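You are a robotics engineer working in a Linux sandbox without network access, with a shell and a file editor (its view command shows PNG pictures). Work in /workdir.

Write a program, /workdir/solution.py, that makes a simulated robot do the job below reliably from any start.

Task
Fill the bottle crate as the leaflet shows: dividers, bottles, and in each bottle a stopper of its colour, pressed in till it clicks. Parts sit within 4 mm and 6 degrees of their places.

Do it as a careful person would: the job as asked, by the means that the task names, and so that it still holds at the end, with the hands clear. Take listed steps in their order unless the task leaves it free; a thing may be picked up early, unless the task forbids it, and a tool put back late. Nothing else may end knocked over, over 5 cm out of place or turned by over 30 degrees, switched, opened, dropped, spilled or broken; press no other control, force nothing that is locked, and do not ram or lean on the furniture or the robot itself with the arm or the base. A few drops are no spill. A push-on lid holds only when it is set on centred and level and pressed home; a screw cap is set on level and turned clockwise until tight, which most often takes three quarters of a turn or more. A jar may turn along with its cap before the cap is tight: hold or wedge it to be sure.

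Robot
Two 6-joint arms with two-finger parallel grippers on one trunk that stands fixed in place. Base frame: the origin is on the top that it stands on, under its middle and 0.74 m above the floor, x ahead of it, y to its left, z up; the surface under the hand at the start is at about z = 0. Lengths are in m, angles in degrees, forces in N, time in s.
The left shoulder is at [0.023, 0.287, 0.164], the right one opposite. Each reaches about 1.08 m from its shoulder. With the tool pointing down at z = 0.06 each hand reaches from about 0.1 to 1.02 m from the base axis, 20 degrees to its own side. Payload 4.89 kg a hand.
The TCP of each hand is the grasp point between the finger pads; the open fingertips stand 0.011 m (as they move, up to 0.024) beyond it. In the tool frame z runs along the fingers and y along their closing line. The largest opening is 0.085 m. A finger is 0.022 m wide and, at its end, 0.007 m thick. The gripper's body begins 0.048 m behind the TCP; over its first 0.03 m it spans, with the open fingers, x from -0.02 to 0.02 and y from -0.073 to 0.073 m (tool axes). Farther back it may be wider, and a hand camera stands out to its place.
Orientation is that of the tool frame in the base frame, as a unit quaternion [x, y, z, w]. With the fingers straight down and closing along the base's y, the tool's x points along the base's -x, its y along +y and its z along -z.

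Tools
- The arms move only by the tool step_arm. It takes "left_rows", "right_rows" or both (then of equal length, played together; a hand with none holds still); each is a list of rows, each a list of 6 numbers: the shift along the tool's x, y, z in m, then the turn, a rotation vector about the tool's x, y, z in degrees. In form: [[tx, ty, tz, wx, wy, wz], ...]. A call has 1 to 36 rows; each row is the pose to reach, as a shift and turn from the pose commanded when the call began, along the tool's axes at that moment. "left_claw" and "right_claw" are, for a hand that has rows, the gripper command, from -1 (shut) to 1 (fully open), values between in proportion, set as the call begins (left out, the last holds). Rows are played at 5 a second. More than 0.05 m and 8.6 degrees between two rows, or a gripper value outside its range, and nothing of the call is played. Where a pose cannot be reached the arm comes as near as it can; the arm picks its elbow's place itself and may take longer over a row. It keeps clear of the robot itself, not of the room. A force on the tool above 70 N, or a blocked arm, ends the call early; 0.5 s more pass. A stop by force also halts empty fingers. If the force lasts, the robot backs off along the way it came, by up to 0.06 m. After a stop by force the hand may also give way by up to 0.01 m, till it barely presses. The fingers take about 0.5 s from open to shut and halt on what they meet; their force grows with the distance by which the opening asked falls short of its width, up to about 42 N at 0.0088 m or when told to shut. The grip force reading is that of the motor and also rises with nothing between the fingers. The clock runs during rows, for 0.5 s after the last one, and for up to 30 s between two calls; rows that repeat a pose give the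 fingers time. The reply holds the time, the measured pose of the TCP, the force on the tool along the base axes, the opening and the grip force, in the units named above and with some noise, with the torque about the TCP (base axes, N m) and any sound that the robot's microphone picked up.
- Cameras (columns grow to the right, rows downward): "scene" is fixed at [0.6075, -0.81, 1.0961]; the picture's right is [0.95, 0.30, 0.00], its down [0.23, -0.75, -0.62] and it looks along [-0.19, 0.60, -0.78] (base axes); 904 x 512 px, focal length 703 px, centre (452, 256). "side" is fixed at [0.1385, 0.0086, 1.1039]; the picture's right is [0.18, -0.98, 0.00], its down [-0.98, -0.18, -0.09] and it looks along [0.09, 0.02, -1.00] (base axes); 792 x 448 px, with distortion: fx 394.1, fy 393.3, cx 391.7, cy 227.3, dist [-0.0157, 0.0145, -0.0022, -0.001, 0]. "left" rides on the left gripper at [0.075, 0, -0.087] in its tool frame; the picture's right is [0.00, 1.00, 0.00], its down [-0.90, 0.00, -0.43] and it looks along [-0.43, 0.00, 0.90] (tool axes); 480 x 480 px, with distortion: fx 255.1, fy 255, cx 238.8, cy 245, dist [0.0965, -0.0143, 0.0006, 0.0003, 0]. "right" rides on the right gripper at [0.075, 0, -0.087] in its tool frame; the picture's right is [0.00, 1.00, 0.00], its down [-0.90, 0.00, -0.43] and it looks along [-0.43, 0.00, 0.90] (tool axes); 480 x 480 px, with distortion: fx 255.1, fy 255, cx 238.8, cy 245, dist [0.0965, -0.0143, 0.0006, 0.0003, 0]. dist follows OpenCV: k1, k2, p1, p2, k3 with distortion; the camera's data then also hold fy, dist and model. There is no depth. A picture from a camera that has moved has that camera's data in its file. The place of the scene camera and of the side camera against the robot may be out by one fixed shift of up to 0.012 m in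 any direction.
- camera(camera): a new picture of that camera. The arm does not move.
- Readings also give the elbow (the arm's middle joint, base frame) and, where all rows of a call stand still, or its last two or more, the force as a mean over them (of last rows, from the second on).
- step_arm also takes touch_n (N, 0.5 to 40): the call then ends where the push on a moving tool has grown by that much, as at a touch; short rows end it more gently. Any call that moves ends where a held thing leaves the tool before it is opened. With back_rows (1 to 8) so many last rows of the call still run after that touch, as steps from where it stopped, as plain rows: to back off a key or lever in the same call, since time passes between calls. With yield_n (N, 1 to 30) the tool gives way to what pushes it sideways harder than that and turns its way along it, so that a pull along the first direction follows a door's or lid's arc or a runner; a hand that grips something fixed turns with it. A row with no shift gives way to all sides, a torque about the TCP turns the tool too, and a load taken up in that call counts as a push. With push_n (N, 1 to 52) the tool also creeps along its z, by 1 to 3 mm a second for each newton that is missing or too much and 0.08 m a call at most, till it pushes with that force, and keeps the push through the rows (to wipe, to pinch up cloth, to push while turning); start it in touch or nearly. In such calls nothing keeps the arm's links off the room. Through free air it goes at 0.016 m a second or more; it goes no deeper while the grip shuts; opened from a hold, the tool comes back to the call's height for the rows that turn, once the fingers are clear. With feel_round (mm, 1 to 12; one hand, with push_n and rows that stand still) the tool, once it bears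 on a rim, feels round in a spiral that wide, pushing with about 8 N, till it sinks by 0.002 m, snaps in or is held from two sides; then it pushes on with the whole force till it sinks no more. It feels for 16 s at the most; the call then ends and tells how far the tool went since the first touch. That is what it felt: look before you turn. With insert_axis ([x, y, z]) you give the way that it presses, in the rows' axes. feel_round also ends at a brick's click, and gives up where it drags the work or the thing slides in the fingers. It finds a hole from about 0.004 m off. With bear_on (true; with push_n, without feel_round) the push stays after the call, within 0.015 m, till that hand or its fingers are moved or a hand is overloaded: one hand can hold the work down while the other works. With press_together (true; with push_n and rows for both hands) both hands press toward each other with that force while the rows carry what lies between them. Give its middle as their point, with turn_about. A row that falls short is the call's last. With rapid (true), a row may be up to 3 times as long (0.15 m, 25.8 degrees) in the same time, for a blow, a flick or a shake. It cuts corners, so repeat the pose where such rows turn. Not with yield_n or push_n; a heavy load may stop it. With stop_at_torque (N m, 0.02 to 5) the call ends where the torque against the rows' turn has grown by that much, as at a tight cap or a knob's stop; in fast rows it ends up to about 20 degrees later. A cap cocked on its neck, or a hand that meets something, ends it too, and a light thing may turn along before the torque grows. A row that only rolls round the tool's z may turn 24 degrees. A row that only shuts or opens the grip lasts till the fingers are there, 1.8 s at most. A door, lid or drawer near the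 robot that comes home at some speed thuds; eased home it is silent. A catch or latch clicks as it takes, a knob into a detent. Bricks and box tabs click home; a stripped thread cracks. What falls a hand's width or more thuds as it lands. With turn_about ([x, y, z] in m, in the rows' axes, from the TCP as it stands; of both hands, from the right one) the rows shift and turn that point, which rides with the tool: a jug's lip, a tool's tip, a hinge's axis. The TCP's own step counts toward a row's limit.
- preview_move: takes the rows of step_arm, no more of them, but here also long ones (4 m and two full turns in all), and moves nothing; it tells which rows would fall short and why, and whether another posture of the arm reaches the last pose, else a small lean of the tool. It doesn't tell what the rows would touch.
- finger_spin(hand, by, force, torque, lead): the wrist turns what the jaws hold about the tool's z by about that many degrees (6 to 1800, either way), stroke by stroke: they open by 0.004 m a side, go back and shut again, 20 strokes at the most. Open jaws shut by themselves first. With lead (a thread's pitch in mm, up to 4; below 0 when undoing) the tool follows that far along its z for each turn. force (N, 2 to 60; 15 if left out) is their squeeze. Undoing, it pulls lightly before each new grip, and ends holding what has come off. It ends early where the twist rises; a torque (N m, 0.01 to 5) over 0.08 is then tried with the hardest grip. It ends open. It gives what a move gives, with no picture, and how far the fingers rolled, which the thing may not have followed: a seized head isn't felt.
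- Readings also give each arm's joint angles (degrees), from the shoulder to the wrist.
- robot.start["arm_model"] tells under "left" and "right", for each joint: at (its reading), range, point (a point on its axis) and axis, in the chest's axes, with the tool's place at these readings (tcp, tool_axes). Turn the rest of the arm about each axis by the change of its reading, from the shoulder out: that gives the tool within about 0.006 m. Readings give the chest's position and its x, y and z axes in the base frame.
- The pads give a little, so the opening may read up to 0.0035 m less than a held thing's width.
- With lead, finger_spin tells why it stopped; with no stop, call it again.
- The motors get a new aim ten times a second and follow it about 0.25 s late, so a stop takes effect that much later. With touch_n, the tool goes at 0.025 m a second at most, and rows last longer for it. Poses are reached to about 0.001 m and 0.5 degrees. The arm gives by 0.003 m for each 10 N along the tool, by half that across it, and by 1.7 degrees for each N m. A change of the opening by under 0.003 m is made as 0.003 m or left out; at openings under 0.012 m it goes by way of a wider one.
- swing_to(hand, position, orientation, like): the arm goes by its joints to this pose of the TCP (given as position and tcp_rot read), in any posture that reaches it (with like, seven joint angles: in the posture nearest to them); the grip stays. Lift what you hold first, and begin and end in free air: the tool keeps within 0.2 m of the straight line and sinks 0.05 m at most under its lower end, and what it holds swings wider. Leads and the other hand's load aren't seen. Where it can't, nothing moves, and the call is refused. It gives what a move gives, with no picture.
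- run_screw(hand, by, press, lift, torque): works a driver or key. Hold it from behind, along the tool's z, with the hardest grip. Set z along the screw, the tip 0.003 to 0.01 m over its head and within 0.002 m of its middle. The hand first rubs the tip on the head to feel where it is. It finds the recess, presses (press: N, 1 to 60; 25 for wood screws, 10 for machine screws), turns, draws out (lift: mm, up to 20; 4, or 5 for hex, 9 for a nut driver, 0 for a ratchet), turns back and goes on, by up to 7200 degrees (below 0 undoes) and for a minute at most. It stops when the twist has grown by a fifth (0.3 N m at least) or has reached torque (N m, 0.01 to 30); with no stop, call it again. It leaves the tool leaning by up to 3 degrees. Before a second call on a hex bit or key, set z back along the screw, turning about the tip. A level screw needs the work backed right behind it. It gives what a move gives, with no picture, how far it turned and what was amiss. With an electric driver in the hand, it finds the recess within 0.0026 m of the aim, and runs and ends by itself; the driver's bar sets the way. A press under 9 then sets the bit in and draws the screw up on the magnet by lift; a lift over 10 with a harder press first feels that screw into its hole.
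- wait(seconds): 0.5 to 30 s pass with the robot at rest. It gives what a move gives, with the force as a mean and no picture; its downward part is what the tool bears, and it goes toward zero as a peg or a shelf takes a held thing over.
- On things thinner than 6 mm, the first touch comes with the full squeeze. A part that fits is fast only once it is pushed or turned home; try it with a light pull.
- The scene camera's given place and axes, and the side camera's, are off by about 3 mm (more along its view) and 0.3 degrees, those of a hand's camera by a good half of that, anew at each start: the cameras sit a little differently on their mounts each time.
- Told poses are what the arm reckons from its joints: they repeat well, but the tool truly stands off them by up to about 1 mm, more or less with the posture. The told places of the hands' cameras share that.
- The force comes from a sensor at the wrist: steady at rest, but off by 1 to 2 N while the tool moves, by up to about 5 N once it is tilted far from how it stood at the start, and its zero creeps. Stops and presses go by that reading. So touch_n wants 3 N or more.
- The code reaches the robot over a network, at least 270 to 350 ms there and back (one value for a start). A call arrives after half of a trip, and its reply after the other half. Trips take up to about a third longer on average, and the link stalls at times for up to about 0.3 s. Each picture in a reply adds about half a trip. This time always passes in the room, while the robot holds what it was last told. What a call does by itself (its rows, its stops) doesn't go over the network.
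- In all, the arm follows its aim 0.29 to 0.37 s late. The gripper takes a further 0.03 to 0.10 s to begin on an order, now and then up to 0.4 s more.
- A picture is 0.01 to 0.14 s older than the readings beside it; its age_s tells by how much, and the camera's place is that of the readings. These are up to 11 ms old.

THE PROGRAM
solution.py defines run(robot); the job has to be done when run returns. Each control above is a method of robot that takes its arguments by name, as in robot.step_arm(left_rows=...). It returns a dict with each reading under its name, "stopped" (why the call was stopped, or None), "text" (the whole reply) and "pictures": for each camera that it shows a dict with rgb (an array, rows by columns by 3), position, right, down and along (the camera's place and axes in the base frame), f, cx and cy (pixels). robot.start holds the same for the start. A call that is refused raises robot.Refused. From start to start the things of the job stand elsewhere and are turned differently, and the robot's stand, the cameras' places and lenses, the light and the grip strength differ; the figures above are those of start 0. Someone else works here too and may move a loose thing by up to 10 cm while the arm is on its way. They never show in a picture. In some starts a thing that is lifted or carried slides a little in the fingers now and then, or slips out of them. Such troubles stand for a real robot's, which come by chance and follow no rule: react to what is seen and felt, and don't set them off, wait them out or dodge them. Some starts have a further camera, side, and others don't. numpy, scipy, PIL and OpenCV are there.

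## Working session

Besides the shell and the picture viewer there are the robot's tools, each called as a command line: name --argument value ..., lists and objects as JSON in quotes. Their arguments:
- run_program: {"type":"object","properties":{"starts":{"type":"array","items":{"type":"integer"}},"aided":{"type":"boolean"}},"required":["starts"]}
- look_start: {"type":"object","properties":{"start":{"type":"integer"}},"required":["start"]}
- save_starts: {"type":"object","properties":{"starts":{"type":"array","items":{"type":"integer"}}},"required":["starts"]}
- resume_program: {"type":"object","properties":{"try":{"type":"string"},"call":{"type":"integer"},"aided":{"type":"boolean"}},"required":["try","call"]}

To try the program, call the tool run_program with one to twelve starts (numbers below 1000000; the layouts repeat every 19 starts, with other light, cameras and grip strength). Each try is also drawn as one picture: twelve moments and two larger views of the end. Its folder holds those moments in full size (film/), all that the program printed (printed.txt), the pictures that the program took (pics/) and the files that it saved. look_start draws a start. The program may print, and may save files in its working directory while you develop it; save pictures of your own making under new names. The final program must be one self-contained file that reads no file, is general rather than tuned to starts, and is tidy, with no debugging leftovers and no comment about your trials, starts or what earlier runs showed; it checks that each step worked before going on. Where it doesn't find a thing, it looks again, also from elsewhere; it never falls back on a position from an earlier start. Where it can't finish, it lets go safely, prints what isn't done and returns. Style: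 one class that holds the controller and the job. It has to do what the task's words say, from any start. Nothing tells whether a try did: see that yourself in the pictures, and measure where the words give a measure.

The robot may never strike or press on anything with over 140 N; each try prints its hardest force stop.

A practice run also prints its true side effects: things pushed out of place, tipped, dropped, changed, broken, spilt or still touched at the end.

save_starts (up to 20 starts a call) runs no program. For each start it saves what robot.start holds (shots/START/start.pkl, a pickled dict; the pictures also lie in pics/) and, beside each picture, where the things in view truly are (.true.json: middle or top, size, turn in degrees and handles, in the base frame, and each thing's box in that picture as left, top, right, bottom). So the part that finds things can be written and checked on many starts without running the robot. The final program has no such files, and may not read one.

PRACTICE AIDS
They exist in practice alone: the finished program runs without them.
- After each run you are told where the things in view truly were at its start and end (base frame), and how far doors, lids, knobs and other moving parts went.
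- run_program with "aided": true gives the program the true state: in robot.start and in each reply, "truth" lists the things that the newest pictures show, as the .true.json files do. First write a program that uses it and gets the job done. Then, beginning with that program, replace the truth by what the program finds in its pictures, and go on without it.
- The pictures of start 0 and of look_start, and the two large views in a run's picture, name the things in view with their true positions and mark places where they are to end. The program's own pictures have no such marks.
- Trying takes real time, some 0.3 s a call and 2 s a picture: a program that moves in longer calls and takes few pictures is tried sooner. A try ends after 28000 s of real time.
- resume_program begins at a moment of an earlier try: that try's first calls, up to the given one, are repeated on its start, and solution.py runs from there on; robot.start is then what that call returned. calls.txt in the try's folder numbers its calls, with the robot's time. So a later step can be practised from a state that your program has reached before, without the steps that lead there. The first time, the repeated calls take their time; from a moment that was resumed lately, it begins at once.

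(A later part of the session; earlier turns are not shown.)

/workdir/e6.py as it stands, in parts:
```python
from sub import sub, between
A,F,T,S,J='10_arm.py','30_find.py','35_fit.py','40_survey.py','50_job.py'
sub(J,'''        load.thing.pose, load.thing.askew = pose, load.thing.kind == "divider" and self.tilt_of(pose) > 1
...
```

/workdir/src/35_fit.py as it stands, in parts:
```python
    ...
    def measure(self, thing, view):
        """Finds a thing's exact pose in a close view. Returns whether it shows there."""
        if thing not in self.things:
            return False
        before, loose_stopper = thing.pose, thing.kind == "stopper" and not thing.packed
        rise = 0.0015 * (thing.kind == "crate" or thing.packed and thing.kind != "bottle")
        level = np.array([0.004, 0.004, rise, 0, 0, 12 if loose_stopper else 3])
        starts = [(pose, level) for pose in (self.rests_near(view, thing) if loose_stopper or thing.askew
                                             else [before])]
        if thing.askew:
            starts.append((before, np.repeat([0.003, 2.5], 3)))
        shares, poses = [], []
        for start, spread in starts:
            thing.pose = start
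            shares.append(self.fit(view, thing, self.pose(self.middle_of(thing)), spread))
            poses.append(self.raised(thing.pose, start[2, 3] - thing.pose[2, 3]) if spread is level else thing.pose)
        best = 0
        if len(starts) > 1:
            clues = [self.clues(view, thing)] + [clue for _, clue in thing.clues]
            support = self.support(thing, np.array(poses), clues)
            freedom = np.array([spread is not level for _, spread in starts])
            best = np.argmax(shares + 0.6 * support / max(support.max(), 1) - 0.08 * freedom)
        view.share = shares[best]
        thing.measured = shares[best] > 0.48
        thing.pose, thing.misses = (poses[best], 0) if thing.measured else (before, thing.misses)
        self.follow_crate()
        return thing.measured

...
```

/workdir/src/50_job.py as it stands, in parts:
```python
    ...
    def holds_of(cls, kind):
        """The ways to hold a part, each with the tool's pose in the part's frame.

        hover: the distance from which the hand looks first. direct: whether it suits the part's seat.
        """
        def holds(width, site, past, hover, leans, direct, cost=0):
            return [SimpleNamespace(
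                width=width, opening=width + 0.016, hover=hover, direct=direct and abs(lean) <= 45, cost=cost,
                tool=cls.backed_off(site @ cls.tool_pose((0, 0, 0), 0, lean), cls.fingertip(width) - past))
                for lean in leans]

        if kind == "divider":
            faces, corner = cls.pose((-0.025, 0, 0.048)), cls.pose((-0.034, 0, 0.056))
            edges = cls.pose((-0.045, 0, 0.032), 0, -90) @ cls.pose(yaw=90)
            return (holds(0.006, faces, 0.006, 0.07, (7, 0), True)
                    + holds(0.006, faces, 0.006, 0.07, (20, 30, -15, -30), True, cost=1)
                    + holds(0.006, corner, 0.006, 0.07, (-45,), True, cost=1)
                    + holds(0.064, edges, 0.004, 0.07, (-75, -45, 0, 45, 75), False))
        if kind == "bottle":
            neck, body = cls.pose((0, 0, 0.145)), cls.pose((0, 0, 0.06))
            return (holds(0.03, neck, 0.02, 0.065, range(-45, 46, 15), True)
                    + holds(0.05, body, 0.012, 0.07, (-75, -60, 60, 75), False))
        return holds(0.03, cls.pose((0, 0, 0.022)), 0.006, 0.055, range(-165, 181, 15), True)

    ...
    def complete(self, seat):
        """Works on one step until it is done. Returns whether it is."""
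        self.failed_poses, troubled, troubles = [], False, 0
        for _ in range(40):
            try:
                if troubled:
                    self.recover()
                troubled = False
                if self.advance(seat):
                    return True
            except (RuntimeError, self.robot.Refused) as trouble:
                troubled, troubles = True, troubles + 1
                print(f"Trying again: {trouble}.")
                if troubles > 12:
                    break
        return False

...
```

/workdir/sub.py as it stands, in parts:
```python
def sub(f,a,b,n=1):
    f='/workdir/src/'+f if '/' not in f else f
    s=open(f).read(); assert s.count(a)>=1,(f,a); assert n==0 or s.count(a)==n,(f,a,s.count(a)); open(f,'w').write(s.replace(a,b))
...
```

```bash
cd /workdir && cp -r src v/src_ctx8 && cat sub.py && python3 - <<'E'
from sub import *
sub('50_job.py','''            return (holds(0.006, faces, 0.006, 0.07, (7, 0), True)
                    + holds(0.006, faces, 0.006, 0.07, (20, 30, -15, -30), True, cost=1)
''','''            return (holds(0.006, faces, 0.006, 0.07, (0,), True)
                    + holds(0.006, faces, 0.006, 0.07, (-15,), True, cost=0.5)
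                    + holds(0.006, faces, 0.006, 0.07, (7, 20, 30, -30), True, cost=1)
''')
sub('35_fit.py','thing.measured = shares[best] > 0.48','thing.measured = shares[best] > (0.65 if thing.kind == "divider" else 0.48)')
E
sed -n 305,350p src/10_arm.py; cat fk
```

```text
def sub(f,a,b,n=1):
    f='/workdir/src/'+f if '/' not in f else f
    s=open(f).read(); assert s.count(a)>=1,(f,a); assert n==0 or s.count(a)==n,(f,a,s.count(a)); open(f,'w').write(s.replace(a,b))
def between(f,a,b,new):
    """replaces from the start of a up to (not including) b"""
    f='/workdir/src/'+f; s=open(f).read(); i=s.index(a); j=s.index(b,i+1) if b else len(s); open(f,'w').write(s[:i]+new+s[j:])
            self.clicks += bool(re.search(r"heard:.*(snap|click)", self.state["text"]))
            strayed = np.linalg.norm(self.offset(part[-1], self.measured(hand))[:3]) > 0.0025
            self.aim[hand] = self.measured(hand) if stopped or strayed else part[-1]
        load = self.held[hand]
        if load and self.opening(hand) < 0.6 * load.hold.width:
            load.thing.pose = self.aim[hand] @ load.grip
            self.lose(hand, load, "slipped out of the fingers")
        return stopped

    def lose(self, hand, load, how):
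        """Notes that a part has fallen, and ends the present step."""
        self.held[hand], self.lost = None, (hand, load)
        self.fallen.add((load.thing.kind, load.thing.colour))
        self.forget(load.thing)
        raise RuntimeError(f"the {load.thing.kind} {how}")

    def move(self, hand, goal, stride=0.025, **options):
        """A straight move that starts and ends gently."""
        offset = self.offset(self.aim[hand], goal)
        count = int(1.5 * max(np.linalg.norm(offset[:3]) / stride, np.linalg.norm(offset[3:]) / 8)) + 1
        t = np.arange(1, count + 1) / count
        return self.play(hand, self.between(self.aim[hand], goal, t * t * (3 - 2 * t)), **options)

    def feel(self, hand, goals, stride, touch):
        """A slow move to a pose, or through several, that ends at a touch. Returns the way left."""
        corners, poses = [self.aim[hand], *np.reshape(goals, (-1, 4, 4))], []
        for start, end in zip(corners, corners[1:]):
            count = int(np.linalg.norm(self.offset(start, end) / [1, 1, 1, 600, 600, 600]) / stride) + 1
            poses += list(self.between(start, end, np.arange(1, count + 1) / count))
        stopped = self.play(hand, poses, touch_n=touch)
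        return np.linalg.norm(self.offset(self.aim[hand], corners[-1])[:3]) if stopped else 0

    def set_fingers(self, hand, opening):
        self.play(hand, [self.aim[hand]] * 3, opening)

    def accepts(self, hand, path):
        """Whether the robot's own check lets the arm go along a path."""
        line = np.concatenate([self.joint_line(a, b) for a, b in zip(path, path[1:])])
        picks = np.unique(np.linspace(0, len(line) - 1, 36).astype(int))
        rows = np.array([self.offset(self.aim[hand], p) for p in self.skeleton(hand, line[picks])[0]])
        for before, turn in zip(rows[:, 3:], rows[1:, 3:]):
            if np.linalg.norm(turn - before) > 180:
                turn -= 360 * self.unit(turn)
        try:
            return "fall short" not in self.robot.preview_move(**{hand + "_rows": rows.tolist()})["text"]
        except self.robot.Refused:
#!/bin/bash
cd /workdir; export OMP_NUM_THREADS=1; ./mk truth; cp solution.py solution_fk.py
if [ $# = 0 ]; then set -- $(seq 0 18); fi
echo "$@" | tr ' ' '\n' | xargs -P2 -I{} sh -c 'timeout 150 python3 fake.py {} || echo {} TIMEOUT' 2>&1 | sort -n | sed -e 's/, cream bottle, .*green stopper//' | cut -c1-230
```

```bash
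cd /workdir && python3 - <<'E'
from sub import *
sub('50_job.py','except (RuntimeError, self.robot.Refused) as trouble:','except Exception as trouble:',2)
E
time ./fk
```

```text
0 t 624.8 cpu 13 survey pics 0 mingap -0.008 put_down 0 []
1 t 641.6 cpu 18 survey pics 0 mingap 0.007 put_down 0 []
2 t 616.2 cpu 14 survey pics 0 mingap 0.011 put_down 0 []
3 t 645.4 cpu 20 survey pics 0 mingap -0.008 put_down 1 []
4 t 588.0 cpu 14 survey pics 0 mingap 0.015 put_down 0 []
5 t 602.0 cpu 13 survey pics 0 mingap 0.005 put_down 0 []
6 t 591.4 cpu 15 survey pics 0 mingap 0.010 put_down 0 []
7 t 595.2 cpu 14 survey pics 0 mingap -0.016 put_down 0 []
8 t 597.0 cpu 15 survey pics 0 mingap 0.014 put_down 0 []
9 t 590.2 cpu 15 survey pics 0 mingap 0.014 put_down 0 []
10 t 606.8 cpu 15 survey pics 0 mingap -0.010 put_down 0 []
11 t 589.8 cpu 14 survey pics 0 mingap 0.012 put_down 0 []
12 t 592.4 cpu 14 survey pics 0 mingap 0.014 put_down 0 []
13 t 605.6 cpu 14 survey pics 0 mingap 0.011 put_down 0 []
14 t 637.8 cpu 19 survey pics 0 mingap 0.014 put_down 0 []
15 t 586.4 cpu 14 survey pics 0 mingap -0.020 put_down 0 []
16 t 597.0 cpu 14 survey pics 0 mingap 0.014 put_down 0 []
17 t 610.2 cpu 16 survey pics 0 mingap 0.012 put_down 0 []
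18 t 599.6 cpu 15 survey pics 0 mingap 0.014 put_down 0 []
real	2m33.564s
user	4m52.710s
sys	0m1.341s
```

```bash
cd /workdir && ./mk real
```

```text
(no output)
```

run_program --starts '[11,12,13,14,15,16,17,18]' --aided true

```text
start 11: the program ran to its end; ended at 677 s after 317 calls; force stops 0; side effects: none; picture: runs/018_start11/film.png
truly, at the start (base frame, m): slotted divider middle [0.565, -0.188, 0.044], turned -12.0 degrees; slotted divider middle [0.554, -0.243, 0.044], turned -12.0 degrees; cream liqueur bottle middle [0.446, 0.284, 0.075], turned 38.0 degrees; cream liqueur bottle middle [0.513, 0.066, 0.075], turned 7.0 degrees; red liqueur bottle middle [0.143, 0.134, 0.075], turned 86.0 degrees; red liqueur bottle middle [0.359, 0.197, 0.075], turned 36.0 degrees; green liqueur bottle middle [0.255, 0.25, 0.075], turned -46.0 degrees; green liqueur bottle middle [0.381, 0.383, 0.075], turned 115.0 degrees; cream stopper middle [0.203, -0.07, 0.015], turned 29.0 degrees; cream stopper middle [0.444, -0.207, 0.015], turned 24.0 degrees; red stopper middle [0.182, -0.162, 0.015], turned -48.0 degrees; red stopper middle [0.49, -0.417, 0.015], turned -81.0 degrees; green stopper middle [0.189, -0.337, 0.015], turned -101.0 degrees; green stopper middle [0.554, -0.364, 0.015], turned -123.0 degrees; leaflet middle [0.673, 0.106, 0.133], turned -91.0 degrees; divider rack middle [0.56, -0.215, 0.013], turned -12.0 degrees
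truly, at the end (base frame, m): slotted divider middle [0.361, 0.022, 0.04], turned 0.0 degrees; slotted divider middle [0.361, -0.04, 0.04], turned 0.0 degrees; cream liqueur bottle middle [0.328, 0.053, 0.083], turned 8.0 degrees; cream liqueur bottle middle [0.391, 0.053, 0.083], turned -4.0 degrees; red liqueur bottle middle [0.329, -0.009, 0.083], turned 98.0 degrees; red liqueur bottle middle [0.39, -0.011, 0.083], turned 51.0 degrees; green liqueur bottle middle [0.39, -0.071, 0.083], turned -75.0 degrees; green liqueur bottle middle [0.328, -0.071, 0.083], turned 47.0 degrees; cream stopper middle [0.328, 0.053, 0.159], turned 66.0 degrees; cream stopper middle [0.391, 0.053, 0.159], turned 39.0 degrees; red stopper middle [0.39, -0.011, 0.159], turned 26.0 degrees; red stopper middle [0.329, -0.009, 0.159], turned 28.0 degrees; green stopper middle [0.328, -0.071, 0.159], turned -38.0 degrees; green stopper middle [0.39, -0.071, 0.159], turned -82.0 degrees; bottle crate middle [0.361, -0.01, 0.035], turned -90.0 degrees

start 12: the program ran to its end; ended at 703 s after 341 calls; force stops 0; side effects: none; picture: runs/018_start12/film.png
truly, at the start (base frame, m): slotted divider middle [0.505, -0.197, 0.044], turned 0.0 degrees; slotted divider middle [0.505, -0.253, 0.044], turned 0.0 degrees; cream liqueur bottle middle [0.197, 0.047, 0.075], turned 99.0 degrees; cream liqueur bottle middle [0.497, 0.161, 0.075], turned 148.0 degrees; red liqueur bottle middle [0.374, 0.245, 0.075], turned -8.0 degrees; red liqueur bottle middle [0.524, -0.124, 0.075], turned -141.0 degrees; green liqueur bottle middle [0.385, 0.38, 0.075], turned -18.0 degrees; green liqueur bottle middle [0.32, 0.159, 0.075], turned 117.0 degrees; cream stopper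 middle [0.215, -0.035, 0.015], turned -14.0 degrees; cream stopper middle [0.649, -0.242, 0.015], turned 12.0 degrees; red stopper middle [0.121, -0.158, 0.015], turned 54.0 degrees; red stopper middle [0.551, -0.318, 0.015], turned 14.0 degrees; green stopper middle [0.225, -0.12, 0.015], turned 41.0 degrees; green stopper middle [0.147, -0.338, 0.015], turned 33.0 degrees; leaflet middle [0.668, 0.14, 0.133], turned -88.0 degrees; divider rack middle [0.505, -0.225, 0.013], turned 0.0 degrees
truly, at the end (base frame, m): slotted divider middle [0.359, -0.041, 0.04], turned 0.0 degrees; slotted divider middle [0.359, 0.021, 0.04], turned 0.0 degrees; cream liqueur bottle middle [0.388, 0.052, 0.083], turned 78.0 degrees; cream liqueur bottle middle [0.328, 0.051, 0.083], turned 154.0 degrees; red liqueur bottle middle [0.328, -0.01, 0.083], turned -18.0 degrees; red liqueur bottle middle [0.39, -0.01, 0.083], turned -157.0 degrees; green liqueur bottle middle [0.329, -0.072, 0.083], turned -36.0 degrees; green liqueur bottle middle [0.391, -0.07, 0.083], turned 101.0 degrees; cream stopper middle [0.388, 0.052, 0.159], turned -29.0 degrees; cream stopper middle [0.328, 0.051, 0.159], turned 48.0 degrees; red stopper middle [0.39, -0.01, 0.159], turned 118.0 degrees; red stopper middle [0.328, -0.01, 0.159], turned 60.0 degrees; green stopper middle [0.391, -0.07, 0.159], turned 27.0 degrees; green stopper middle [0.329, -0.072, 0.159], turned 32.0 degrees; bottle crate middle [0.359, -0.01, 0.035], turned -90.0 degrees

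start 13: the program ran to its end; ended at 666 s after 323 calls; force stops 0; side effects: none; picture: runs/018_start13/film.png
truly, at the start (base frame, m): slotted divider middle [0.565, -0.182, 0.044], turned 8.0 degrees; slotted divider middle [0.573, -0.238, 0.044], turned 8.0 degrees; cream liqueur bottle middle [0.19, 0.062, 0.075], turned -122.0 degrees; cream liqueur bottle middle [0.127, 0.176, 0.075], turned -72.0 degrees; red liqueur bottle middle [0.246, 0.343, 0.075], turned 44.0 degrees; red liqueur bottle middle [0.497, 0.219, 0.075], turned -93.0 degrees; green liqueur bottle middle [0.403, 0.143, 0.075], turned -31.0 degrees; green liqueur bottle middle [0.486, 0.428, 0.075], turned -68.0 degrees; cream stopper middle [0.443, -0.418, 0.015], turned -138.0 degrees; cream stopper middle [0.222, -0.07, 0.015], turned 164.0 degrees; red stopper middle [0.474, -0.286, 0.015], turned -111.0 degrees; red stopper middle [0.264, -0.177, 0.013], turned -110.0 degrees; green stopper middle [0.116, -0.127, 0.015], turned 145.0 degrees; green stopper middle [0.393, -0.165, 0.015], turned 152.0 degrees; leaflet middle [0.655, 0.116, 0.133], turned -92.0 degrees; divider rack middle [0.569, -0.21, 0.013], turned 8.0 degrees
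truly, at the end (base frame, m): slotted divider middle [0.359, -0.041, 0.04], turned 0.0 degrees; slotted divider middle [0.359, 0.021, 0.04], turned 0.0 degrees; cream liqueur bottle middle [0.389, 0.052, 0.083], turned -145.0 degrees; cream liqueur bottle middle [0.327, 0.051, 0.083], turned -90.0 degrees; red liqueur bottle middle [0.328, -0.01, 0.083], turned 7.0 degrees; red liqueur bottle middle [0.389, -0.01, 0.083], turned -133.0 degrees; green liqueur bottle middle [0.391, -0.073, 0.083], turned -43.0 degrees; green liqueur bottle middle [0.326, -0.074, 0.083], turned -140.0 degrees; cream stopper middle [0.389, 0.052, 0.159], turned -69.0 degrees; cream stopper middle [0.327, 0.051, 0.159], turned 169.0 degrees; red stopper middle [0.389, -0.01, 0.159], turned -110.0 degrees; red stopper middle [0.328, -0.01, 0.159], turned -129.0 degrees; green stopper middle [0.391, -0.073, 0.159], turned 175.0 degrees; green stopper middle [0.326, -0.074, 0.159], turned 131.0 degrees; bottle crate middle [0.359, -0.01, 0.035], turned -90.0 degrees

start 14: the program ran to its end; ended at 661 s after 318 calls; force stops 0; side effects: none; picture: runs/018_start14/film.png
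truly, at the start (base frame, m): slotted divider middle [0.505, -0.247, 0.044], turned 0.0 degrees; slotted divider middle [0.505, -0.303, 0.044], turned 0.0 degrees; cream liqueur bottle middle [0.217, -0.04, 0.075], turned 138.0 degrees; cream liqueur bottle middle [0.46, 0.14, 0.075], turned -40.0 degrees; red liqueur bottle middle [0.338, 0.164, 0.075], turned 61.0 degrees; red liqueur bottle middle [0.454, 0.253, 0.075], turned 121.0 degrees; green liqueur bottle middle [0.476, -0.016, 0.075], turned 12.0 degrees; green liqueur bottle middle [0.158, 0.139, 0.075], turned -25.0 degrees; cream stopper middle [0.129, -0.304, 0.015], turned 121.0 degrees; cream stopper middle [0.478, -0.407, 0.015], turned -107.0 degrees; red stopper middle [0.396, -0.211, 0.015], turned -136.0 degrees; red stopper middle [0.403, -0.357, 0.015], turned 160.0 degrees; green stopper middle [0.722, -0.227, 0.015], turned -13.0 degrees; green stopper middle [0.202, -0.223, 0.015], turned 91.0 degrees; leaflet middle [0.644, 0.025, 0.133], turned -91.0 degrees; divider rack middle [0.505, -0.275, 0.013], turned 0.0 degrees
truly, at the end (base frame, m): slotted divider middle [0.359, -0.029, 0.04], turned 0.0 degrees; slotted divider middle [0.359, -0.091, 0.04], turned 0.0 degrees; cream liqueur bottle middle [0.391, 0.002, 0.083], turned 132.0 degrees; cream liqueur bottle middle [0.329, 0.003, 0.083], turned -37.0 degrees; red liqueur bottle middle [0.39, -0.061, 0.083], turned -2.0 degrees; red liqueur bottle middle [0.328, -0.06, 0.083], turned 110.0 degrees; green liqueur bottle middle [0.391, -0.122, 0.083], turned -2.0 degrees; green liqueur bottle middle [0.328, -0.123, 0.083], turned -63.0 degrees; cream stopper middle [0.329, 0.003, 0.159], turned -156.0 degrees; cream stopper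 middle [0.391, 0.002, 0.159], turned -50.0 degrees; red stopper middle [0.328, -0.06, 0.159], turned -167.0 degrees; red stopper middle [0.39, -0.061, 0.159], turned -148.0 degrees; green stopper middle [0.328, -0.123, 0.159], turned -25.0 degrees; green stopper middle [0.391, -0.122, 0.159], turned 101.0 degrees; bottle crate middle [0.359, -0.06, 0.035], turned -90.0 degrees; stopper block middle [0.314, -0.335, 0.01], turned -90.0 degrees

start 15: the program ran to its end; ended at 641 s after 317 calls; force stops 0; side effects: none; picture: runs/018_start15/film.png
truly, at the start (base frame, m): slotted divider middle [0.594, -0.219, 0.044], turned -11.0 degrees; slotted divider middle [0.584, -0.274, 0.044], turned -11.0 degrees; cream liqueur bottle middle [0.24, -0.007, 0.075], turned 159.0 degrees; cream liqueur bottle middle [0.232, 0.269, 0.075], turned -163.0 degrees; red liqueur bottle middle [0.366, 0.175, 0.075], turned 2.0 degrees; red liqueur bottle middle [0.452, 0.21, 0.075], turned -156.0 degrees; green liqueur bottle middle [0.423, 0.046, 0.075], turned -169.0 degrees; green liqueur bottle middle [0.192, -0.095, 0.075], turned 15.0 degrees; cream stopper middle [0.468, -0.479, 0.015], turned 121.0 degrees; cream stopper middle [0.482, -0.269, 0.015], turned -97.0 degrees; red stopper middle [0.419, -0.337, 0.015], turned 52.0 degrees; red stopper middle [0.226, -0.209, 0.015], turned 162.0 degrees; green stopper middle [0.494, -0.077, 0.015], turned -69.0 degrees; green stopper middle [0.163, -0.341, 0.015], turned -140.0 degrees; leaflet middle [0.636, 0.071, 0.133], turned -88.0 degrees; divider rack middle [0.589, -0.246, 0.013], turned -11.0 degrees
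truly, at the end (base frame, m): slotted divider middle [0.36, -0.079, 0.04], turned 0.0 degrees; slotted divider middle [0.359, -0.142, 0.04], turned 0.0 degrees; cream liqueur bottle middle [0.392, -0.05, 0.083], turned 171.0 degrees; cream liqueur bottle middle [0.33, -0.049, 0.083], turned 160.0 degrees; red liqueur bottle middle [0.33, -0.109, 0.083], turned -32.0 degrees; red liqueur bottle middle [0.392, -0.111, 0.083], turned -160.0 degrees; green liqueur bottle middle [0.329, -0.173, 0.083], turned 177.0 degrees; green liqueur bottle middle [0.391, -0.172, 0.083], turned 30.0 degrees; cream stopper middle [0.33, -0.049, 0.159], turned 151.0 degrees; cream stopper middle [0.392, -0.05, 0.159], turned -66.0 degrees; red stopper middle [0.392, -0.111, 0.159], turned 97.0 degrees; red stopper middle [0.33, -0.109, 0.159], turned -169.0 degrees; green stopper middle [0.391, -0.172, 0.159], turned -48.0 degrees; green stopper middle [0.329, -0.173, 0.159], turned 179.0 degrees; bottle crate middle [0.359, -0.111, 0.035], turned -90.0 degrees

start 16: the program ran to its end; ended at 738 s after 358 calls; force stops 0; side effects: none; picture: runs/018_start16/film.png
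truly, at the start (base frame, m): slotted divider middle [0.468, -0.188, 0.044], turned -14.0 degrees; slotted divider middle [0.454, -0.242, 0.044], turned -14.0 degrees; cream liqueur bottle middle [0.229, 0.034, 0.075], turned 104.0 degrees; cream liqueur bottle middle [0.436, 0.27, 0.075], turned 7.0 degrees; red liqueur bottle middle [0.411, 0.376, 0.075], turned 179.0 degrees; red liqueur bottle middle [0.495, 0.112, 0.075], turned -127.0 degrees; green liqueur bottle middle [0.523, 0.374, 0.075], turned -53.0 degrees; green liqueur bottle middle [0.127, 0.08, 0.075], turned 168.0 degrees; cream stopper middle [0.324, -0.161, 0.015], turned 79.0 degrees; cream stopper middle [0.44, -0.44, 0.015], turned 26.0 degrees; red stopper middle [0.198, -0.064, 0.015], turned 101.0 degrees; red stopper middle [0.119, -0.251, 0.015], turned -15.0 degrees; green stopper middle [0.412, -0.334, 0.015], turned -99.0 degrees; green stopper middle [0.589, -0.178, 0.015], turned -178.0 degrees; leaflet middle [0.658, 0.096, 0.133], turned -91.0 degrees; divider rack middle [0.461, -0.215, 0.013], turned -14.0 degrees
truly, at the end (base frame, m): slotted divider middle [0.36, 0.021, 0.04], turned -180.0 degrees; slotted divider middle [0.36, -0.041, 0.04], turned 0.0 degrees; cream liqueur bottle middle [0.39, 0.051, 0.083], turned 85.0 degrees; cream liqueur bottle middle [0.327, 0.052, 0.083], turned -1.0 degrees; red liqueur bottle middle [0.33, -0.012, 0.083], turned 129.0 degrees; red liqueur bottle middle [0.389, -0.01, 0.083], turned -152.0 degrees; green liqueur bottle middle [0.329, -0.075, 0.083], turned -113.0 degrees; green liqueur bottle middle [0.391, -0.074, 0.083], turned -169.0 degrees; cream stopper middle [0.39, 0.051, 0.159], turned 106.0 degrees; cream stopper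 middle [0.327, 0.052, 0.159], turned 98.0 degrees; red stopper middle [0.389, -0.01, 0.159], turned 113.0 degrees; red stopper middle [0.33, -0.012, 0.159], turned -3.0 degrees; green stopper middle [0.329, -0.075, 0.159], turned -39.0 degrees; green stopper middle [0.391, -0.074, 0.159], turned -149.0 degrees; bottle crate middle [0.36, -0.01, 0.035], turned -90.0 degrees; divider rack middle [0.461, -0.215, 0.013], turned -15.0 degrees

start 17: the program ran to its end; ended at 678 s after 336 calls; force stops 0; side effects: none; picture: runs/018_start17/film.png
truly, at the start (base frame, m): slotted divider middle [0.48, -0.128, 0.044], turned 3.0 degrees; slotted divider middle [0.483, -0.184, 0.044], turned 3.0 degrees; cream liqueur bottle middle [0.185, 0.179, 0.075], turned 88.0 degrees; cream liqueur bottle middle [0.424, 0.271, 0.075], turned 89.0 degrees; red liqueur bottle middle [0.381, 0.434, 0.075], turned -75.0 degrees; red liqueur bottle middle [0.472, 0.372, 0.075], turned -94.0 degrees; green liqueur bottle middle [0.433, 0.546, 0.075], turned 149.0 degrees; green liqueur bottle middle [0.214, 0.314, 0.075], turned -179.0 degrees; cream stopper middle [0.298, -0.317, 0.015], turned 176.0 degrees; cream stopper middle [0.469, 0.016, 0.015], turned 131.0 degrees; red stopper middle [0.19, -0.14, 0.015], turned -63.0 degrees; red stopper middle [0.089, -0.243, 0.015], turned -1.0 degrees; green stopper middle [0.217, -0.061, 0.015], turned -4.0 degrees; green stopper middle [0.15, -0.245, 0.015], turned 101.0 degrees; leaflet middle [0.648, 0.177, 0.133], turned -96.0 degrees; bottle crate middle [0.36, 0.09, 0.035], turned -90.0 degrees
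truly, at the end (base frame, m): slotted divider middle [0.359, 0.122, 0.04], turned 0.0 degrees; slotted divider middle [0.359, 0.06, 0.04], turned -180.0 degrees; cream liqueur bottle middle [0.388, 0.153, 0.083], turned 98.0 degrees; cream liqueur bottle middle [0.327, 0.153, 0.083], turned 70.0 degrees; red liqueur bottle middle [0.327, 0.092, 0.083], turned -139.0 degrees; red liqueur bottle middle [0.389, 0.091, 0.083], turned -91.0 degrees; green liqueur bottle middle [0.328, 0.03, 0.083], turned 70.0 degrees; green liqueur bottle middle [0.391, 0.028, 0.083], turned 138.0 degrees; cream stopper middle [0.388, 0.153, 0.159], turned -91.0 degrees; cream stopper middle [0.327, 0.153, 0.159], turned 132.0 degrees; red stopper middle [0.389, 0.091, 0.159], turned -77.0 degrees; red stopper middle [0.327, 0.092, 0.159], turned 15.0 degrees; green stopper middle [0.391, 0.028, 0.159], turned 36.0 degrees; green stopper middle [0.328, 0.03, 0.159], turned 123.0 degrees; bottle crate middle [0.359, 0.091, 0.035], turned -90.0 degrees; stopper block middle [0.314, -0.185, 0.01], turned -90.0 degrees

start 18: the program ran to its end; ended at 751 s after 353 calls; force stops 0; side effects: none; picture: runs/018_start18/film.png
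truly, at the start (base frame, m): slotted divider middle [0.522, -0.279, 0.044], turned -8.0 degrees; slotted divider middle [0.513, -0.334, 0.044], turned -8.0 degrees; cream liqueur bottle middle [0.505, -0.045, 0.075], turned -49.0 degrees; cream liqueur bottle middle [0.345, 0.142, 0.075], turned 18.0 degrees; red liqueur bottle middle [0.435, 0.309, 0.075], turned -28.0 degrees; red liqueur bottle middle [0.459, 0.057, 0.075], turned 159.0 degrees; green liqueur bottle middle [0.482, -0.164, 0.075], turned -163.0 degrees; green liqueur bottle middle [0.222, 0.07, 0.075], turned -19.0 degrees; cream stopper middle [0.656, -0.304, 0.015], turned -143.0 degrees; cream stopper middle [0.206, -0.044, 0.015], turned 92.0 degrees; red stopper middle [0.387, -0.526, 0.015], turned 69.0 degrees; red stopper middle [0.185, -0.244, 0.015], turned 121.0 degrees; green stopper middle [0.44, -0.449, 0.015], turned -69.0 degrees; leaflet middle [0.667, 0.028, 0.133], turned -90.0 degrees; divider rack middle [0.517, -0.307, 0.013], turned -8.0 degrees; bottle crate middle [0.36, -0.11, 0.035], turned -90.0 degrees
truly, at the end (base frame, m): slotted divider middle [0.358, -0.079, 0.04], turned 0.0 degrees; slotted divider middle [0.358, -0.141, 0.04], turned 0.0 degrees; cream liqueur bottle middle [0.389, -0.047, 0.083], turned -44.0 degrees; cream liqueur bottle middle [0.328, -0.049, 0.083], turned 7.0 degrees; red liqueur bottle middle [0.327, -0.111, 0.083], turned -72.0 degrees; red liqueur bottle middle [0.39, -0.109, 0.083], turned 121.0 degrees; green liqueur bottle middle [0.391, -0.172, 0.083], turned -170.0 degrees; green liqueur bottle middle [0.328, -0.171, 0.083], turned -52.0 degrees; cream stopper middle [0.328, -0.049, 0.159], turned -6.0 degrees; cream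 stopper middle [0.389, -0.047, 0.159], turned 76.0 degrees; red stopper middle [0.39, -0.109, 0.159], turned 130.0 degrees; red stopper middle [0.327, -0.111, 0.159], turned 131.0 degrees; green stopper middle [0.328, -0.171, 0.159], turned -26.0 degrees; green stopper middle [0.391, -0.172, 0.159], turned 156.0 degrees; bottle crate middle [0.358, -0.11, 0.035], turned -90.0 degrees; stopper block middle [0.314, -0.385, 0.01], turned -90.0 degrees
```

```bash
cd /workdir; for s in 11 12 13 14 15 16 17 18; do d=runs/018_start$s; echo "== $s snaps $(grep -c 'heard: snap' $d/log.txt) thuds $(grep -c -i 'thud' $d/log.txt)"; grep -E "Trying|CRASH|GHOST|END|filled|Not done|PREVIEW|withdrawn" $d/log.txt | cut -c1-160; cat $d/printed.txt | tail -3 | cut -c1-200; done
```

```text
== 11 snaps 6 thuds 0
The crate is filled.
END t 677.0 cpu 51
== 12 snaps 6 thuds 0
      new  crate#9 [0.359, -0.012]  notruth GHOST
Trying again: the fingers did not close on the stopper.
Trying again: the stopper does not show where it should be.
Trying again: the stopper does not show where it should be.
    PREVIEW left hand would fall (row 16: the arm would meet the robot's body; short by 0.011 m and 0.0 degrees; no clear posture reaches the last pose from her
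Trying again: no free way to the stopper's seat.
The crate is filled.
END t 702.1 cpu 60
== 13 snaps 6 thuds 0
      new  crate#17 [0.356, -0.007]  notruth GHOST
The crate is filled.
END t 665.9 cpu 55
== 14 snaps 6 thuds 0
      new  block#13 [0.373, -0.017]  notruth GHOST
      new  crate#47 [0.357, -0.062]  notruth GHOST
The crate is filled.
END t 661.0 cpu 58
== 15 snaps 6 thuds 0
      new  rack#9 [0.338, -0.059]  notruth GHOST
      new green stopper#29 [0.418, 0.062]  notruth GHOST
      new  rack#50 [0.587, -0.25]  notruth GHOST
The crate is filled.
END t 640.6 cpu 51
== 16 snaps 6 thuds 0
      new  crate#9 [0.359, -0.011]  notruth GHOST
      new green stopper#30 [0.511, 0.355]  notruth GHOST
      new cream stopper#746 [0.57, 0.015]  notruth GHOST
Trying again: the fingers did not close on the stopper.
Trying again: the stopper does not show where it should be.
Trying again: the stopper does not show where it should be.
Trying again: the stopper does not show where it should be.
      new cream stopper#1116 [0.578, -0.111]  notruth GHOST
The crate is filled.
END t 737.9 cpu 75
== 17 snaps 6 thuds 0
      new  rack#81 [0.481, -0.152]  notruth GHOST
      new cream stopper#195 [0.703, -0.031]  notruth GHOST
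Trying again: the divider stopped 62 mm above its seat.
The crate is filled.
END t 678.0 cpu 55
== 18 snaps 6 thuds 1
      new  block#8 [0.372, -0.071]  notruth GHOST
      new  crate#38 [0.363, -0.109]  notruth GHOST
Trying again: the stopper slipped out of the fingers.
Trying again: the right arm did not get where it was sent: stopped in row 9 (right hand): the arm was blocked (hand on something outside); the commanded pose is
The crate is filled.
END t 750.4 cpu 64
```

View /workdir/runs/018_start16/film.png

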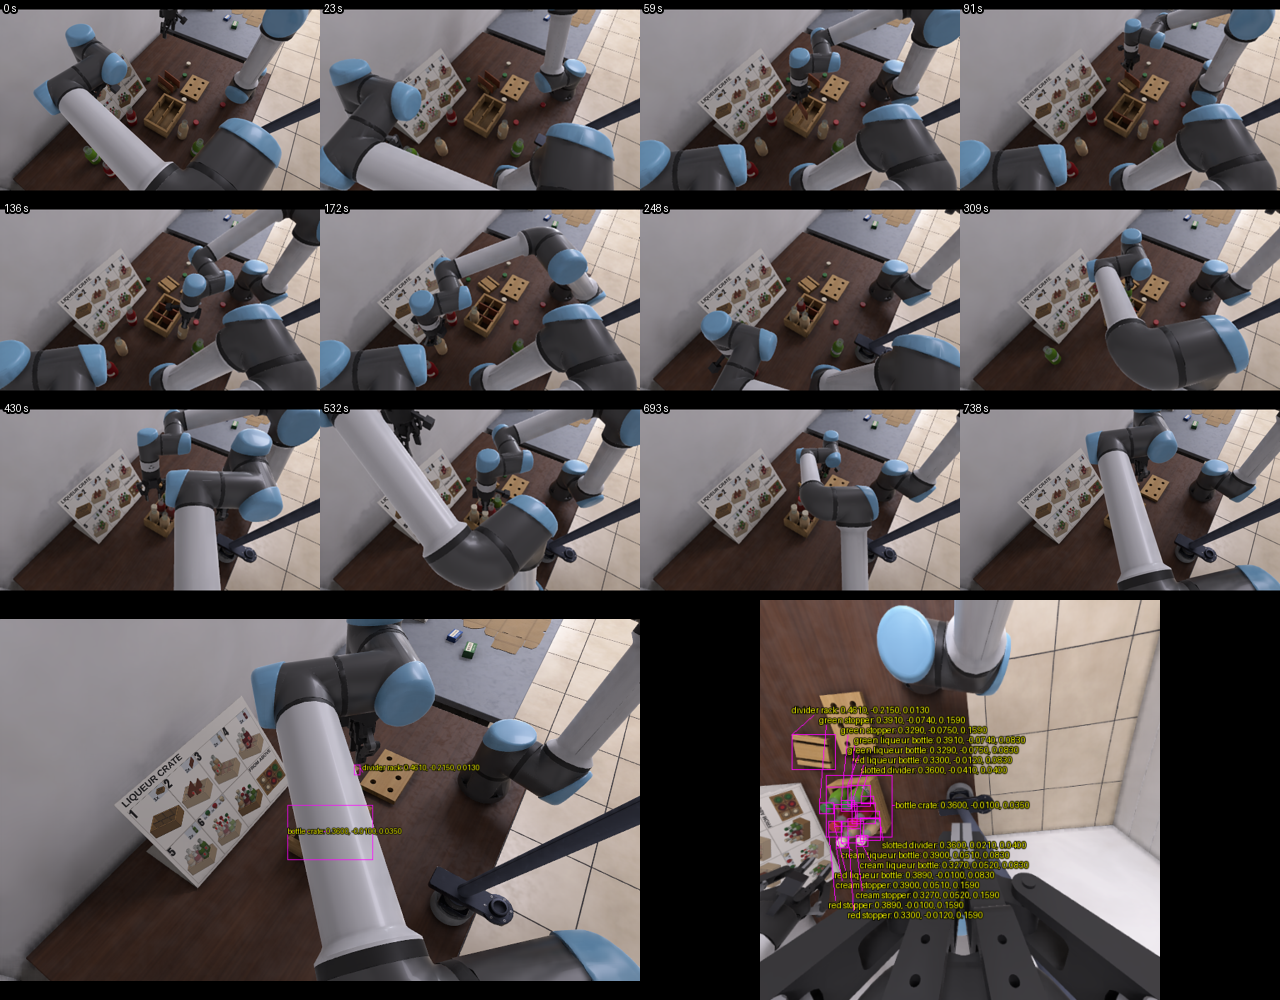

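```bash
cd /workdir && grep -n -B22 -A26 "slipped out" runs/018_start18/log.txt | cut -c1-330
```

```text
244-    #178 t389.2 r n4 {} [0.3896, -0.047, 0.2402] e [-0.5, -0.5, 0.2, -0.1, 0.0, 0.0] F [0.0, -0.1, 0.5] T [0.02, 0.02, -0.03] w 0.0464 
245-    #179 picture 34 right
246-  measure stopper#23 True share 0.79 moved [0.4, -0.9, 0.0] err [1.5, -1.2, -2.0] tilt 0.0/0
247-  press
248-    #181 t392.3 r n4 {'right_claw': -1.0} [0.3901, -0.0483, 0.2173] e [0.2, -0.4, 0.5, -0.0, -0.4, -0.3] F [-0.4, 0.1, 0.8] T [0.0, -0.05, 0.0] w 0.0 
249-    #182 t395.0 r n10 {'touch_n': 4} [0.3903, -0.0481, 0.1996] e [0.2, -0.1, -9.8, -0.1, -0.3, -0.3] F [-0.7, -0.1, 2.0] T [0.03, -0.06, -0.02] w 0.0 stopped in row 9 (right) TOUCH's line, as far along as the tool got
250-    #183 t397.6 r n8 {'push_n': 12} [0.3909, -0.0484, 0.1996] e [-0.6, 0.2, 0.0, 0.1, 0.5, -0.1] F [-1.0, 0.4, 10.7] T [-0.03, 0.0, -0.01] w 0.0 
251-    #184 t400.2 r n8 {'push_n': 22} [0.3913, -0.0483, 0.1994] e [-0.9, 0.6, 0.2, -0.1, 0.4, -0.1] F [-1.3, -1.5, 21.9] T [0.02, 0.15, -0.01] w 0.0 
252-    #185 t402.8 r n8 {'push_n': 32} [0.3911, -0.0478, 0.1981] e [-0.3, 0.8, 1.5, -0.2, 0.3, -0.1] F [-1.9, -2.5, 30.8] T [0.07, 0.17, -0.02] w 0.0 heard: snap
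253-    #186 t404.4 r n3 {} [0.3901, -0.0488, 0.223] e [-0.2, -0.7, 14.8, -0.0, 0.5, 0.2] F [-0.1, -0.6, -0.2] T [0.08, 0.02, -0.04] w 0.0 
254-RESULT stopper cream [-0.062, 0.031] True
255-STEP stopper cream [-0.062, -0.031] cpu 34
256-    #188 t409.5 r n16 {'right_claw': 0.08} [0.6587, -0.3047, 0.0947] e [-0.2, 0.0, -0.6, 0.0, -0.2, -0.0] F [0.4, -0.7, 1.0] T [0.08, 0.09, -0.02] w 0.046 
257-  pick right stopper [0.659, -0.305] lean 0 cost 0.27
258-    #189 picture 35 right
259-  measure stopper#65 True share 0.83 moved [-1.1, -0.7, 0.0] err [0.7, -1.9, -0.0] tilt 0.0/0
260-    #190 t412.9 r n1 {} [0.6574, -0.3062, 0.078] e [-0.5, 0.5, -0.4, -0.1, -0.1, -0.0] F [-0.1, -0.1, 0.7] T [0.02, 0.0, -0.02] w 0.046 
261-    #191 t415.6 r n8 {'touch_n': 5} [0.6568, -0.3058, 0.0403] e [-0.5, 0.7, -1.2, -0.1, -0.2, -0.0] F [-0.2, 0.0, 1.1] T [0.01, 0.02, 0.0] w 0.046 
262-    #192 t417.4 r n3 {'right_claw': -1.0} [0.6568, -0.3058, 0.0404] e [-0.5, 0.7, -1.3, -0.1, -0.2, -0.0] F [0.0, 0.3, 1.3] T [-0.04, 0.03, 0.01] w 0.03 
263-    #193 t419.0 r n3 {} [0.6568, -0.3059, 0.06] e [-0.6, 0.6, -0.9, -0.1, -0.2, -0.1] F [0.3, -0.5, 0.0] T [0.06, 0.07, -0.04] w 0.03 
264-  insert
265-    #195 t422.2 r n26 {} [0.6569, -0.3054, 0.2471] e [-415.9, -14.3, 0.0, 0.1, -0.0, 35.5] F [0.3, -0.4, -0.8] T [0.04, 0.07, -0.03] w 0.0 heard: thud | stopped in row 10 (right hand): the held thing left the tool; the commanded pose is now the measured one
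266:Trying again: the stopper slipped out of the fingers.
267-    #196 t424.1 r n3 {'right_claw': -0.67} [0.6568, -0.3054, 0.2471] e [0.0, -0.1, 0.0, -0.0, -0.0, 0.0] F [-0.1, -0.1, -0.6] T [0.0, 0.03, -0.03] w 0.0141 
268-    #198 t430.4 r n7 {'right_claw': 1.0} [0.5898, -0.4499, 0.3696] e [0.0, -0.2, 0.4, -0.2, -0.0, -0.1] F [1.1, -0.8, -0.9] T [0.18, 0.18, 0.02] w 0.0847 
269-    #199 picture 36 right
270-      new cream stopper#754 [0.562, -0.362]  err [2.6, -0.2, 0.0] tilt 90.0/90 
271-    #201 t435.6 r n9 {'right_claw': 0.08} [0.6051, -0.4113, 0.0691] e [8.2, -8.6, 3.8, -0.1, -0.1, 0.1] F [0.1, -0.1, -0.8] T [0.08, 0.08, -0.03] w 0.046 the right wrist leant on something, up to 41 N | hardest press of base, trunk or arm so far: 40 N | stops so far: 1 | stopped in row 9 (right hand): t
272-Trying again: the right arm did not get where it was sent: stopped in row 9 (right hand): the arm was blocked (hand on something outside); the commanded pose is now the measured one.
273-    #202 t437.3 r n3 {'right_claw': 0.41} [0.6051, -0.4113, 0.069] e [-0.1, 0.0, 0.1, -0.0, -0.0, 0.0] F [0.1, -0.1, -0.6] T [0.05, 0.07, -0.03] w 0.06 hardest press of base, trunk or arm so far: 40 N | stops so far: 1
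274-    #203 t438.5 r n1 {} [0.6051, -0.4113, 0.069] e [-0.1, 0.0, 0.1, -0.0, -0.0, 0.0] F [0.1, 0.0, -0.7] T [0.06, 0.09, -0.02] w 0.06 hardest press of base, trunk or arm so far: 40 N | stops so far: 1
275-    #205 t444.6 r n23 {'right_claw': 0.08} [0.616, -0.4103, 0.0666] e [-0.4, 0.0, -0.1, 0.0, 0.1, -0.1] F [-0.3, -0.8, -0.5] T [0.12, 0.01, -0.11] w 0.046 hardest press of base, trunk or arm so far: 40 N | stops so far: 1
276-    #206 t446.2 r n3 {'right_claw': 0.08} [0.6165, -0.4106, 0.067] e [-1.0, 0.5, -0.4, -0.0, -0.1, 0.0] F [-0.3, -0.9, -1.0] T [0.14, 0.04, -0.1] w 0.046 the right wrist leant on something, up to 53 N | hardest press of base, trunk or arm so far: 52 N | stops so far: 1
277-  pick right stopper [0.562, -0.362] lean 45 cost 2.86
278-    #207 picture 37 right
279-  measure stopper#754 True share 0.87 moved [-5.0, -3.8, -0.0] err [-2.0, 1.9, 0.0] tilt 90.0/90
280-    #209 t453.3 r n5 {'right_claw': 0.08} [0.6045, -0.3944, 0.0774] e [-0.0, -0.5, 0.1, -0.2, 0.0, 0.0] F [-0.6, -0.6, 0.7] T [0.04, -0.11, -0.07] w 0.046 the right wrist leant on something, up to 29 N | hardest press of base, trunk or arm so far: 52 N | stops so far: 1
281-  pick right stopper [0.557, -0.362] lean 30 cost 2.82
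282-    #210 picture 38 right
283-  measure stopper#754 True share 0.89 moved [1.4, -0.3, 0.0] err [-0.9, 1.2, 0.0] tilt 90.0/90
284-    #211 t456.7 r n1 {} [0.5981, -0.3914, 0.0633] e [-0.1, -0.3, -0.1, -0.2, 0.0, -0.1] F [-0.8, -0.1, 0.2] T [0.04, -0.08, -0.04] w 0.046 hardest press of base, trunk or arm so far: 52 N | stops so far: 1
285-    #212 t459.3 r n8 {'touch_n': 5} [0.5825, -0.3805, 0.0298] e [0.2, 0.0, -0.1, -0.2, 0.0, -0.1] F [-0.1, 0.2, 0.8] T [-0.04, -0.06, 0.02] w 0.046 hardest press of base, trunk or arm so far: 52 N | stops so far: 1
286-    #213 t461.2 r n3 {'right_claw': -1.0} [0.5826, -0.3806, 0.03] e [0.2, 0.1, -0.3, -0.2, 0.0, -0.1] F [0.0, 0.5, 0.7] T [-0.06, -0.05, 0.02] w 0.03 hardest press of base, trunk or arm so far: 52 N | stops so far: 1
287-    #214 t462.6 r n2 {} [0.5827, -0.3797, 0.0496] e [-0.0, -0.7, 0.3, -0.2, 0.0, -0.1] F [-0.3, -0.1, 0.2] T [0.02, -0.05, -0.03] w 0.03 hardest press of base, trunk or arm so far: 52 N | stops so far: 1
288-  put_down
289-    #216 t468.9 r n24 {} [0.6362, -0.4656, 0.071] e [0.3, -0.1, -0.3, -0.1, 0.2, -0.2] F [1.9, 1.3, 1.7] T [0.12, 0.21, -0.3] w 0.03 hardest press of base, trunk or arm so far: 52 N | stops so far: 1
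290-    #217 picture 39 right
291-  measure_load stopper [0.89, 0.9, 0.9, 0.3] change [0.2, -0.2, 1.7, -0.0, 0.2, -0.0] err [-0.6, -0.5, -0.1] tilt 0.2/0
292-    #218 t471.7 r n2 {} [0.6364, -0.4648, 0.0537] e [-0.4, -0.3, -0.4, -0.1, 0.1, -0.2] F [1.2, 1.5, 1.8] T [0.13, 0.14, -0.22] w 0.03 hardest press of base, trunk or arm so far: 52 N | stops so far: 1
```

```bash
cd /workdir && grep -n -B22 -A18 "stopped 62" runs/018_start17/log.txt | cut -c1-260
```

```text
61-RESULT divider None [-0.031, 0.0] True
62-STEP divider None [0.031, 0.0] cpu 12
63-    #45 t87.7 r n5 {} [0.5681, -0.4174, 0.3798] e [0.2, -0.3, 1.4, -0.2, 0.6, 0.2] F [0.6, 0.5, 0.3] T [-0.06, 0.1, 0.0] w 0.085 
64-    #47 t90.9 l n10 {'left_claw': -0.48} [0.4575, -0.1846, 0.1477] e [0.9, -0.7, 0.3, 0.2, 0.3, -0.0] F [0.6, 1.3, -0.1] T [-0.2, 0.12, -0.01] w 0.0218 
65-  pick left divider [0.483, -0.183] lean 0 cost 0.42
66-    #48 picture 11 left
67-  measure divider#108 True share 0.91 moved [-1.0, -0.6, 0.0] err [-0.2, 0.0, 0.0] tilt 0.0/0 dyaw -0.3
68-    #49 t93.1 l n2 {} [0.4567, -0.1855, 0.1275] e [1.1, -0.3, -0.5, -0.1, 0.3, -0.0] F [0.5, 1.2, 1.0] T [-0.2, 0.08, -0.01] w 0.0218 
69-    #50 t95.9 l n10 {'touch_n': 5} [0.4578, -0.1851, 0.0779] e [1.1, -0.2, 0.1, -0.1, 0.3, -0.0] F [0.4, 1.2, 0.9] T [-0.19, 0.07, -0.01] w 0.0218 
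70-    #51 t97.9 l n3 {'left_claw': -1.0} [0.4578, -0.1851, 0.0782] e [1.1, -0.2, -0.2, -0.1, 0.3, -0.0] F [0.3, 0.7, 0.9] T [-0.11, 0.08, 0.0] w 0.0059 
71-    #52 t99.7 l n4 {} [0.4577, -0.185, 0.112] e [1.2, -0.1, -0.0, -0.1, 0.3, -0.0] F [0.4, 0.3, -0.1] T [-0.09, 0.08, -0.02] w 0.0059 
72-  insert
73-    #54 t103.1 l n11 {} [0.3463, 0.0438, 0.1657] e [0.8, 0.1, 0.3, 0.0, 0.1, -0.0] F [0.2, 0.8, -0.1] T [-0.13, 0.06, 0.0] w 0.0059 
74-    #55 picture 12 left
75-  measure crate#11 True share 0.92 moved [-1.1, -0.4, 0.0] err [-0.1, -0.7, 0.0] tilt 0.0/0 dyaw 0.3
76-  measure_load divider [0.89, 0.9, 0.84, 0.73] change [-0.5, 0.3, 0.2, -0.1, 0.5, -0.1] err [-0.1, -0.6, -0.1] tilt 0.4/0 dyaw -0.1
77-    #56 t105.8 l n3 {} [0.3292, 0.0582, 0.1479] e [0.3, -0.3, -0.2, 0.3, -0.0, -0.1] F [0.7, 0.8, 0.3] T [-0.1, 0.12, 0.01] w 0.0059 
78-    #57 t109.5 l n36 {'touch_n': 4} [0.3292, 0.0586, 0.1362] e [4.6, -0.1, -10.3, 0.2, -5.9, 0.1] F [0.2, 1.9, 0.0] T [-0.11, 0.03, -0.02] w 0.0059 stopped in row 14 (left) TOUCH's line, as far along as the tool got
79-    #58 t110.8 l n1 {} [0.33, 0.0601, 0.146] e [-0.1, 0.1, -0.3, -0.1, 0.2, 0.1] F [0.8, 1.5, -0.3] T [-0.19, 0.15, -0.01] w 0.0059 
80-    #59 t114.7 l n35 {'touch_n': 4} [0.3291, 0.0598, 0.1358] e [4.8, -0.2, -10.8, 0.1, -5.8, -0.2] F [0.5, 0.6, 0.3] T [-0.1, 0.09, -0.02] w 0.0059 stopped in row 15 (left) TOUCH's line, as far along as the tool got
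81-    #60 t115.8 l n1 {} [0.3295, 0.0578, 0.1455] e [0.4, 0.4, 0.1, 0.2, -0.4, 0.3] F [0.1, 1.3, -0.7] T [-0.19, 0.03, -0.01] w 0.0059 
82-    #61 t118.8 l n35 {'touch_n': 4} [0.3295, 0.058, 0.137] e [4.4, 0.6, -12.0, 0.1, -6.4, 0.3] F [0.3, 1.6, 0.6] T [-0.13, 0.11, -0.03] w 0.0059 stopped in row 11 (left) TOUCH's line, as far along as the tool got
83:Trying again: the divider stopped 62 mm above its seat.
84-    #62 t120.1 l n2 {} [0.3297, 0.0572, 0.1665] e [-0.3, -0.8, -0.5, -0.0, 0.0, 0.0] F [-0.3, 0.7, 0.1] T [-0.13, 0.01, -0.04] w 0.0059 
85-  insert
86-    #64 t126.0 l n23 {} [0.3692, 0.0707, 0.1657] e [0.6, 1.0, 0.3, 0.0, -0.0, -0.2] F [0.6, 0.8, -0.2] T [-0.13, 0.09, 0.0] w 0.0059 
87-    #65 t127.5 l n3 {} [0.3723, 0.0727, 0.1666] e [0.4, 0.3, -0.6, 0.3, -0.0, -0.2] F [0.1, 0.4, 0.4] T [-0.07, 0.02, -0.01] w 0.0059 
88-    #66 picture 13 left
89-  measure crate#11 True share 0.93 moved [-1.3, 2.0, 0.0] err [-1.4, 1.3, 0.0] tilt 0.0/0 dyaw 0.1
90-  measure_load divider [0.84, 0.84, 0.82, 0.47] change [-0.1, -0.0, -0.0, 0.3, 0.0, 0.0] err [-1.1, 0.9, 0.6] tilt 0.5/0 dyaw -0.4
91-    #67 t130.3 l n3 {} [0.388, 0.0599, 0.1476] e [0.7, 0.4, 0.0, -0.1, -0.0, -0.3] F [-0.1, 0.9, 0.3] T [-0.15, 0.0, 0.01] w 0.0059 
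92-    #68 t138.4 l n36 {'touch_n': 4} [0.3836, 0.0604, 0.1265] e [0.7, 0.4, 0.2, 0.3, -0.3, -0.1] F [0.3, 0.7, 0.1] T [-0.18, 0.07, 0.03] w 0.0059 
93-    #69 t139.7 l n2 {'touch_n': 4} [0.3839, 0.0604, 0.1253] e [1.1, 0.4, -0.3, 0.3, -0.3, -0.1] F [0.8, 0.6, 0.1] T [-0.12, 0.12, 0.02] w 0.0059 
94-    #70 t143.8 l n16 {'touch_n': 20} [0.383, 0.0604, 0.0794] e [0.2, 0.4, -0.4, 0.4, -0.2, -0.1] F [0.4, 0.5, 0.2] T [-0.09, 0.06, 0.0] w 0.0059 
95-    #71 t146.4 l n11 {'touch_n': 5} [0.3831, 0.0602, 0.0741] e [0.4, 0.6, -5.1, 0.4, -0.2, -0.1] F [0.6, 0.9, 0.6] T [-0.15, 0.13, 0.02] w 0.0059 stopped in row 9 (left) TOUCH's line, as far along as the tool got
96-    #72 t148.1 l n3 {'left_claw': -0.48} [0.3832, 0.0603, 0.0741] e [0.1, -0.1, 0.0, 0.0, -0.1, 0.0] F [0.8, 1.0, 0.1] T [-0.16, 0.12, 0.02] w 0.0218 
97-    #73 t150.0 l n5 {} [0.383, 0.0606, 0.1445] e [0.3, -0.7, -0.4, -0.1, 0.1, -0.0] F [0.4, 0.4, 0.2] T [-0.09, 0.08, -0.02] w 0.0218 
98-    #74 picture 14 left
99-  measure divider#108 True share 0.95 moved [1.8, 1.1, 0.0] err [0.5, 1.4, 0.0] tilt 0.0/0 dyaw 0.2
100-RESULT divider None [0.031, 0.0] True
101-STEP bottle cream [-0.062, 0.031] cpu 15
```

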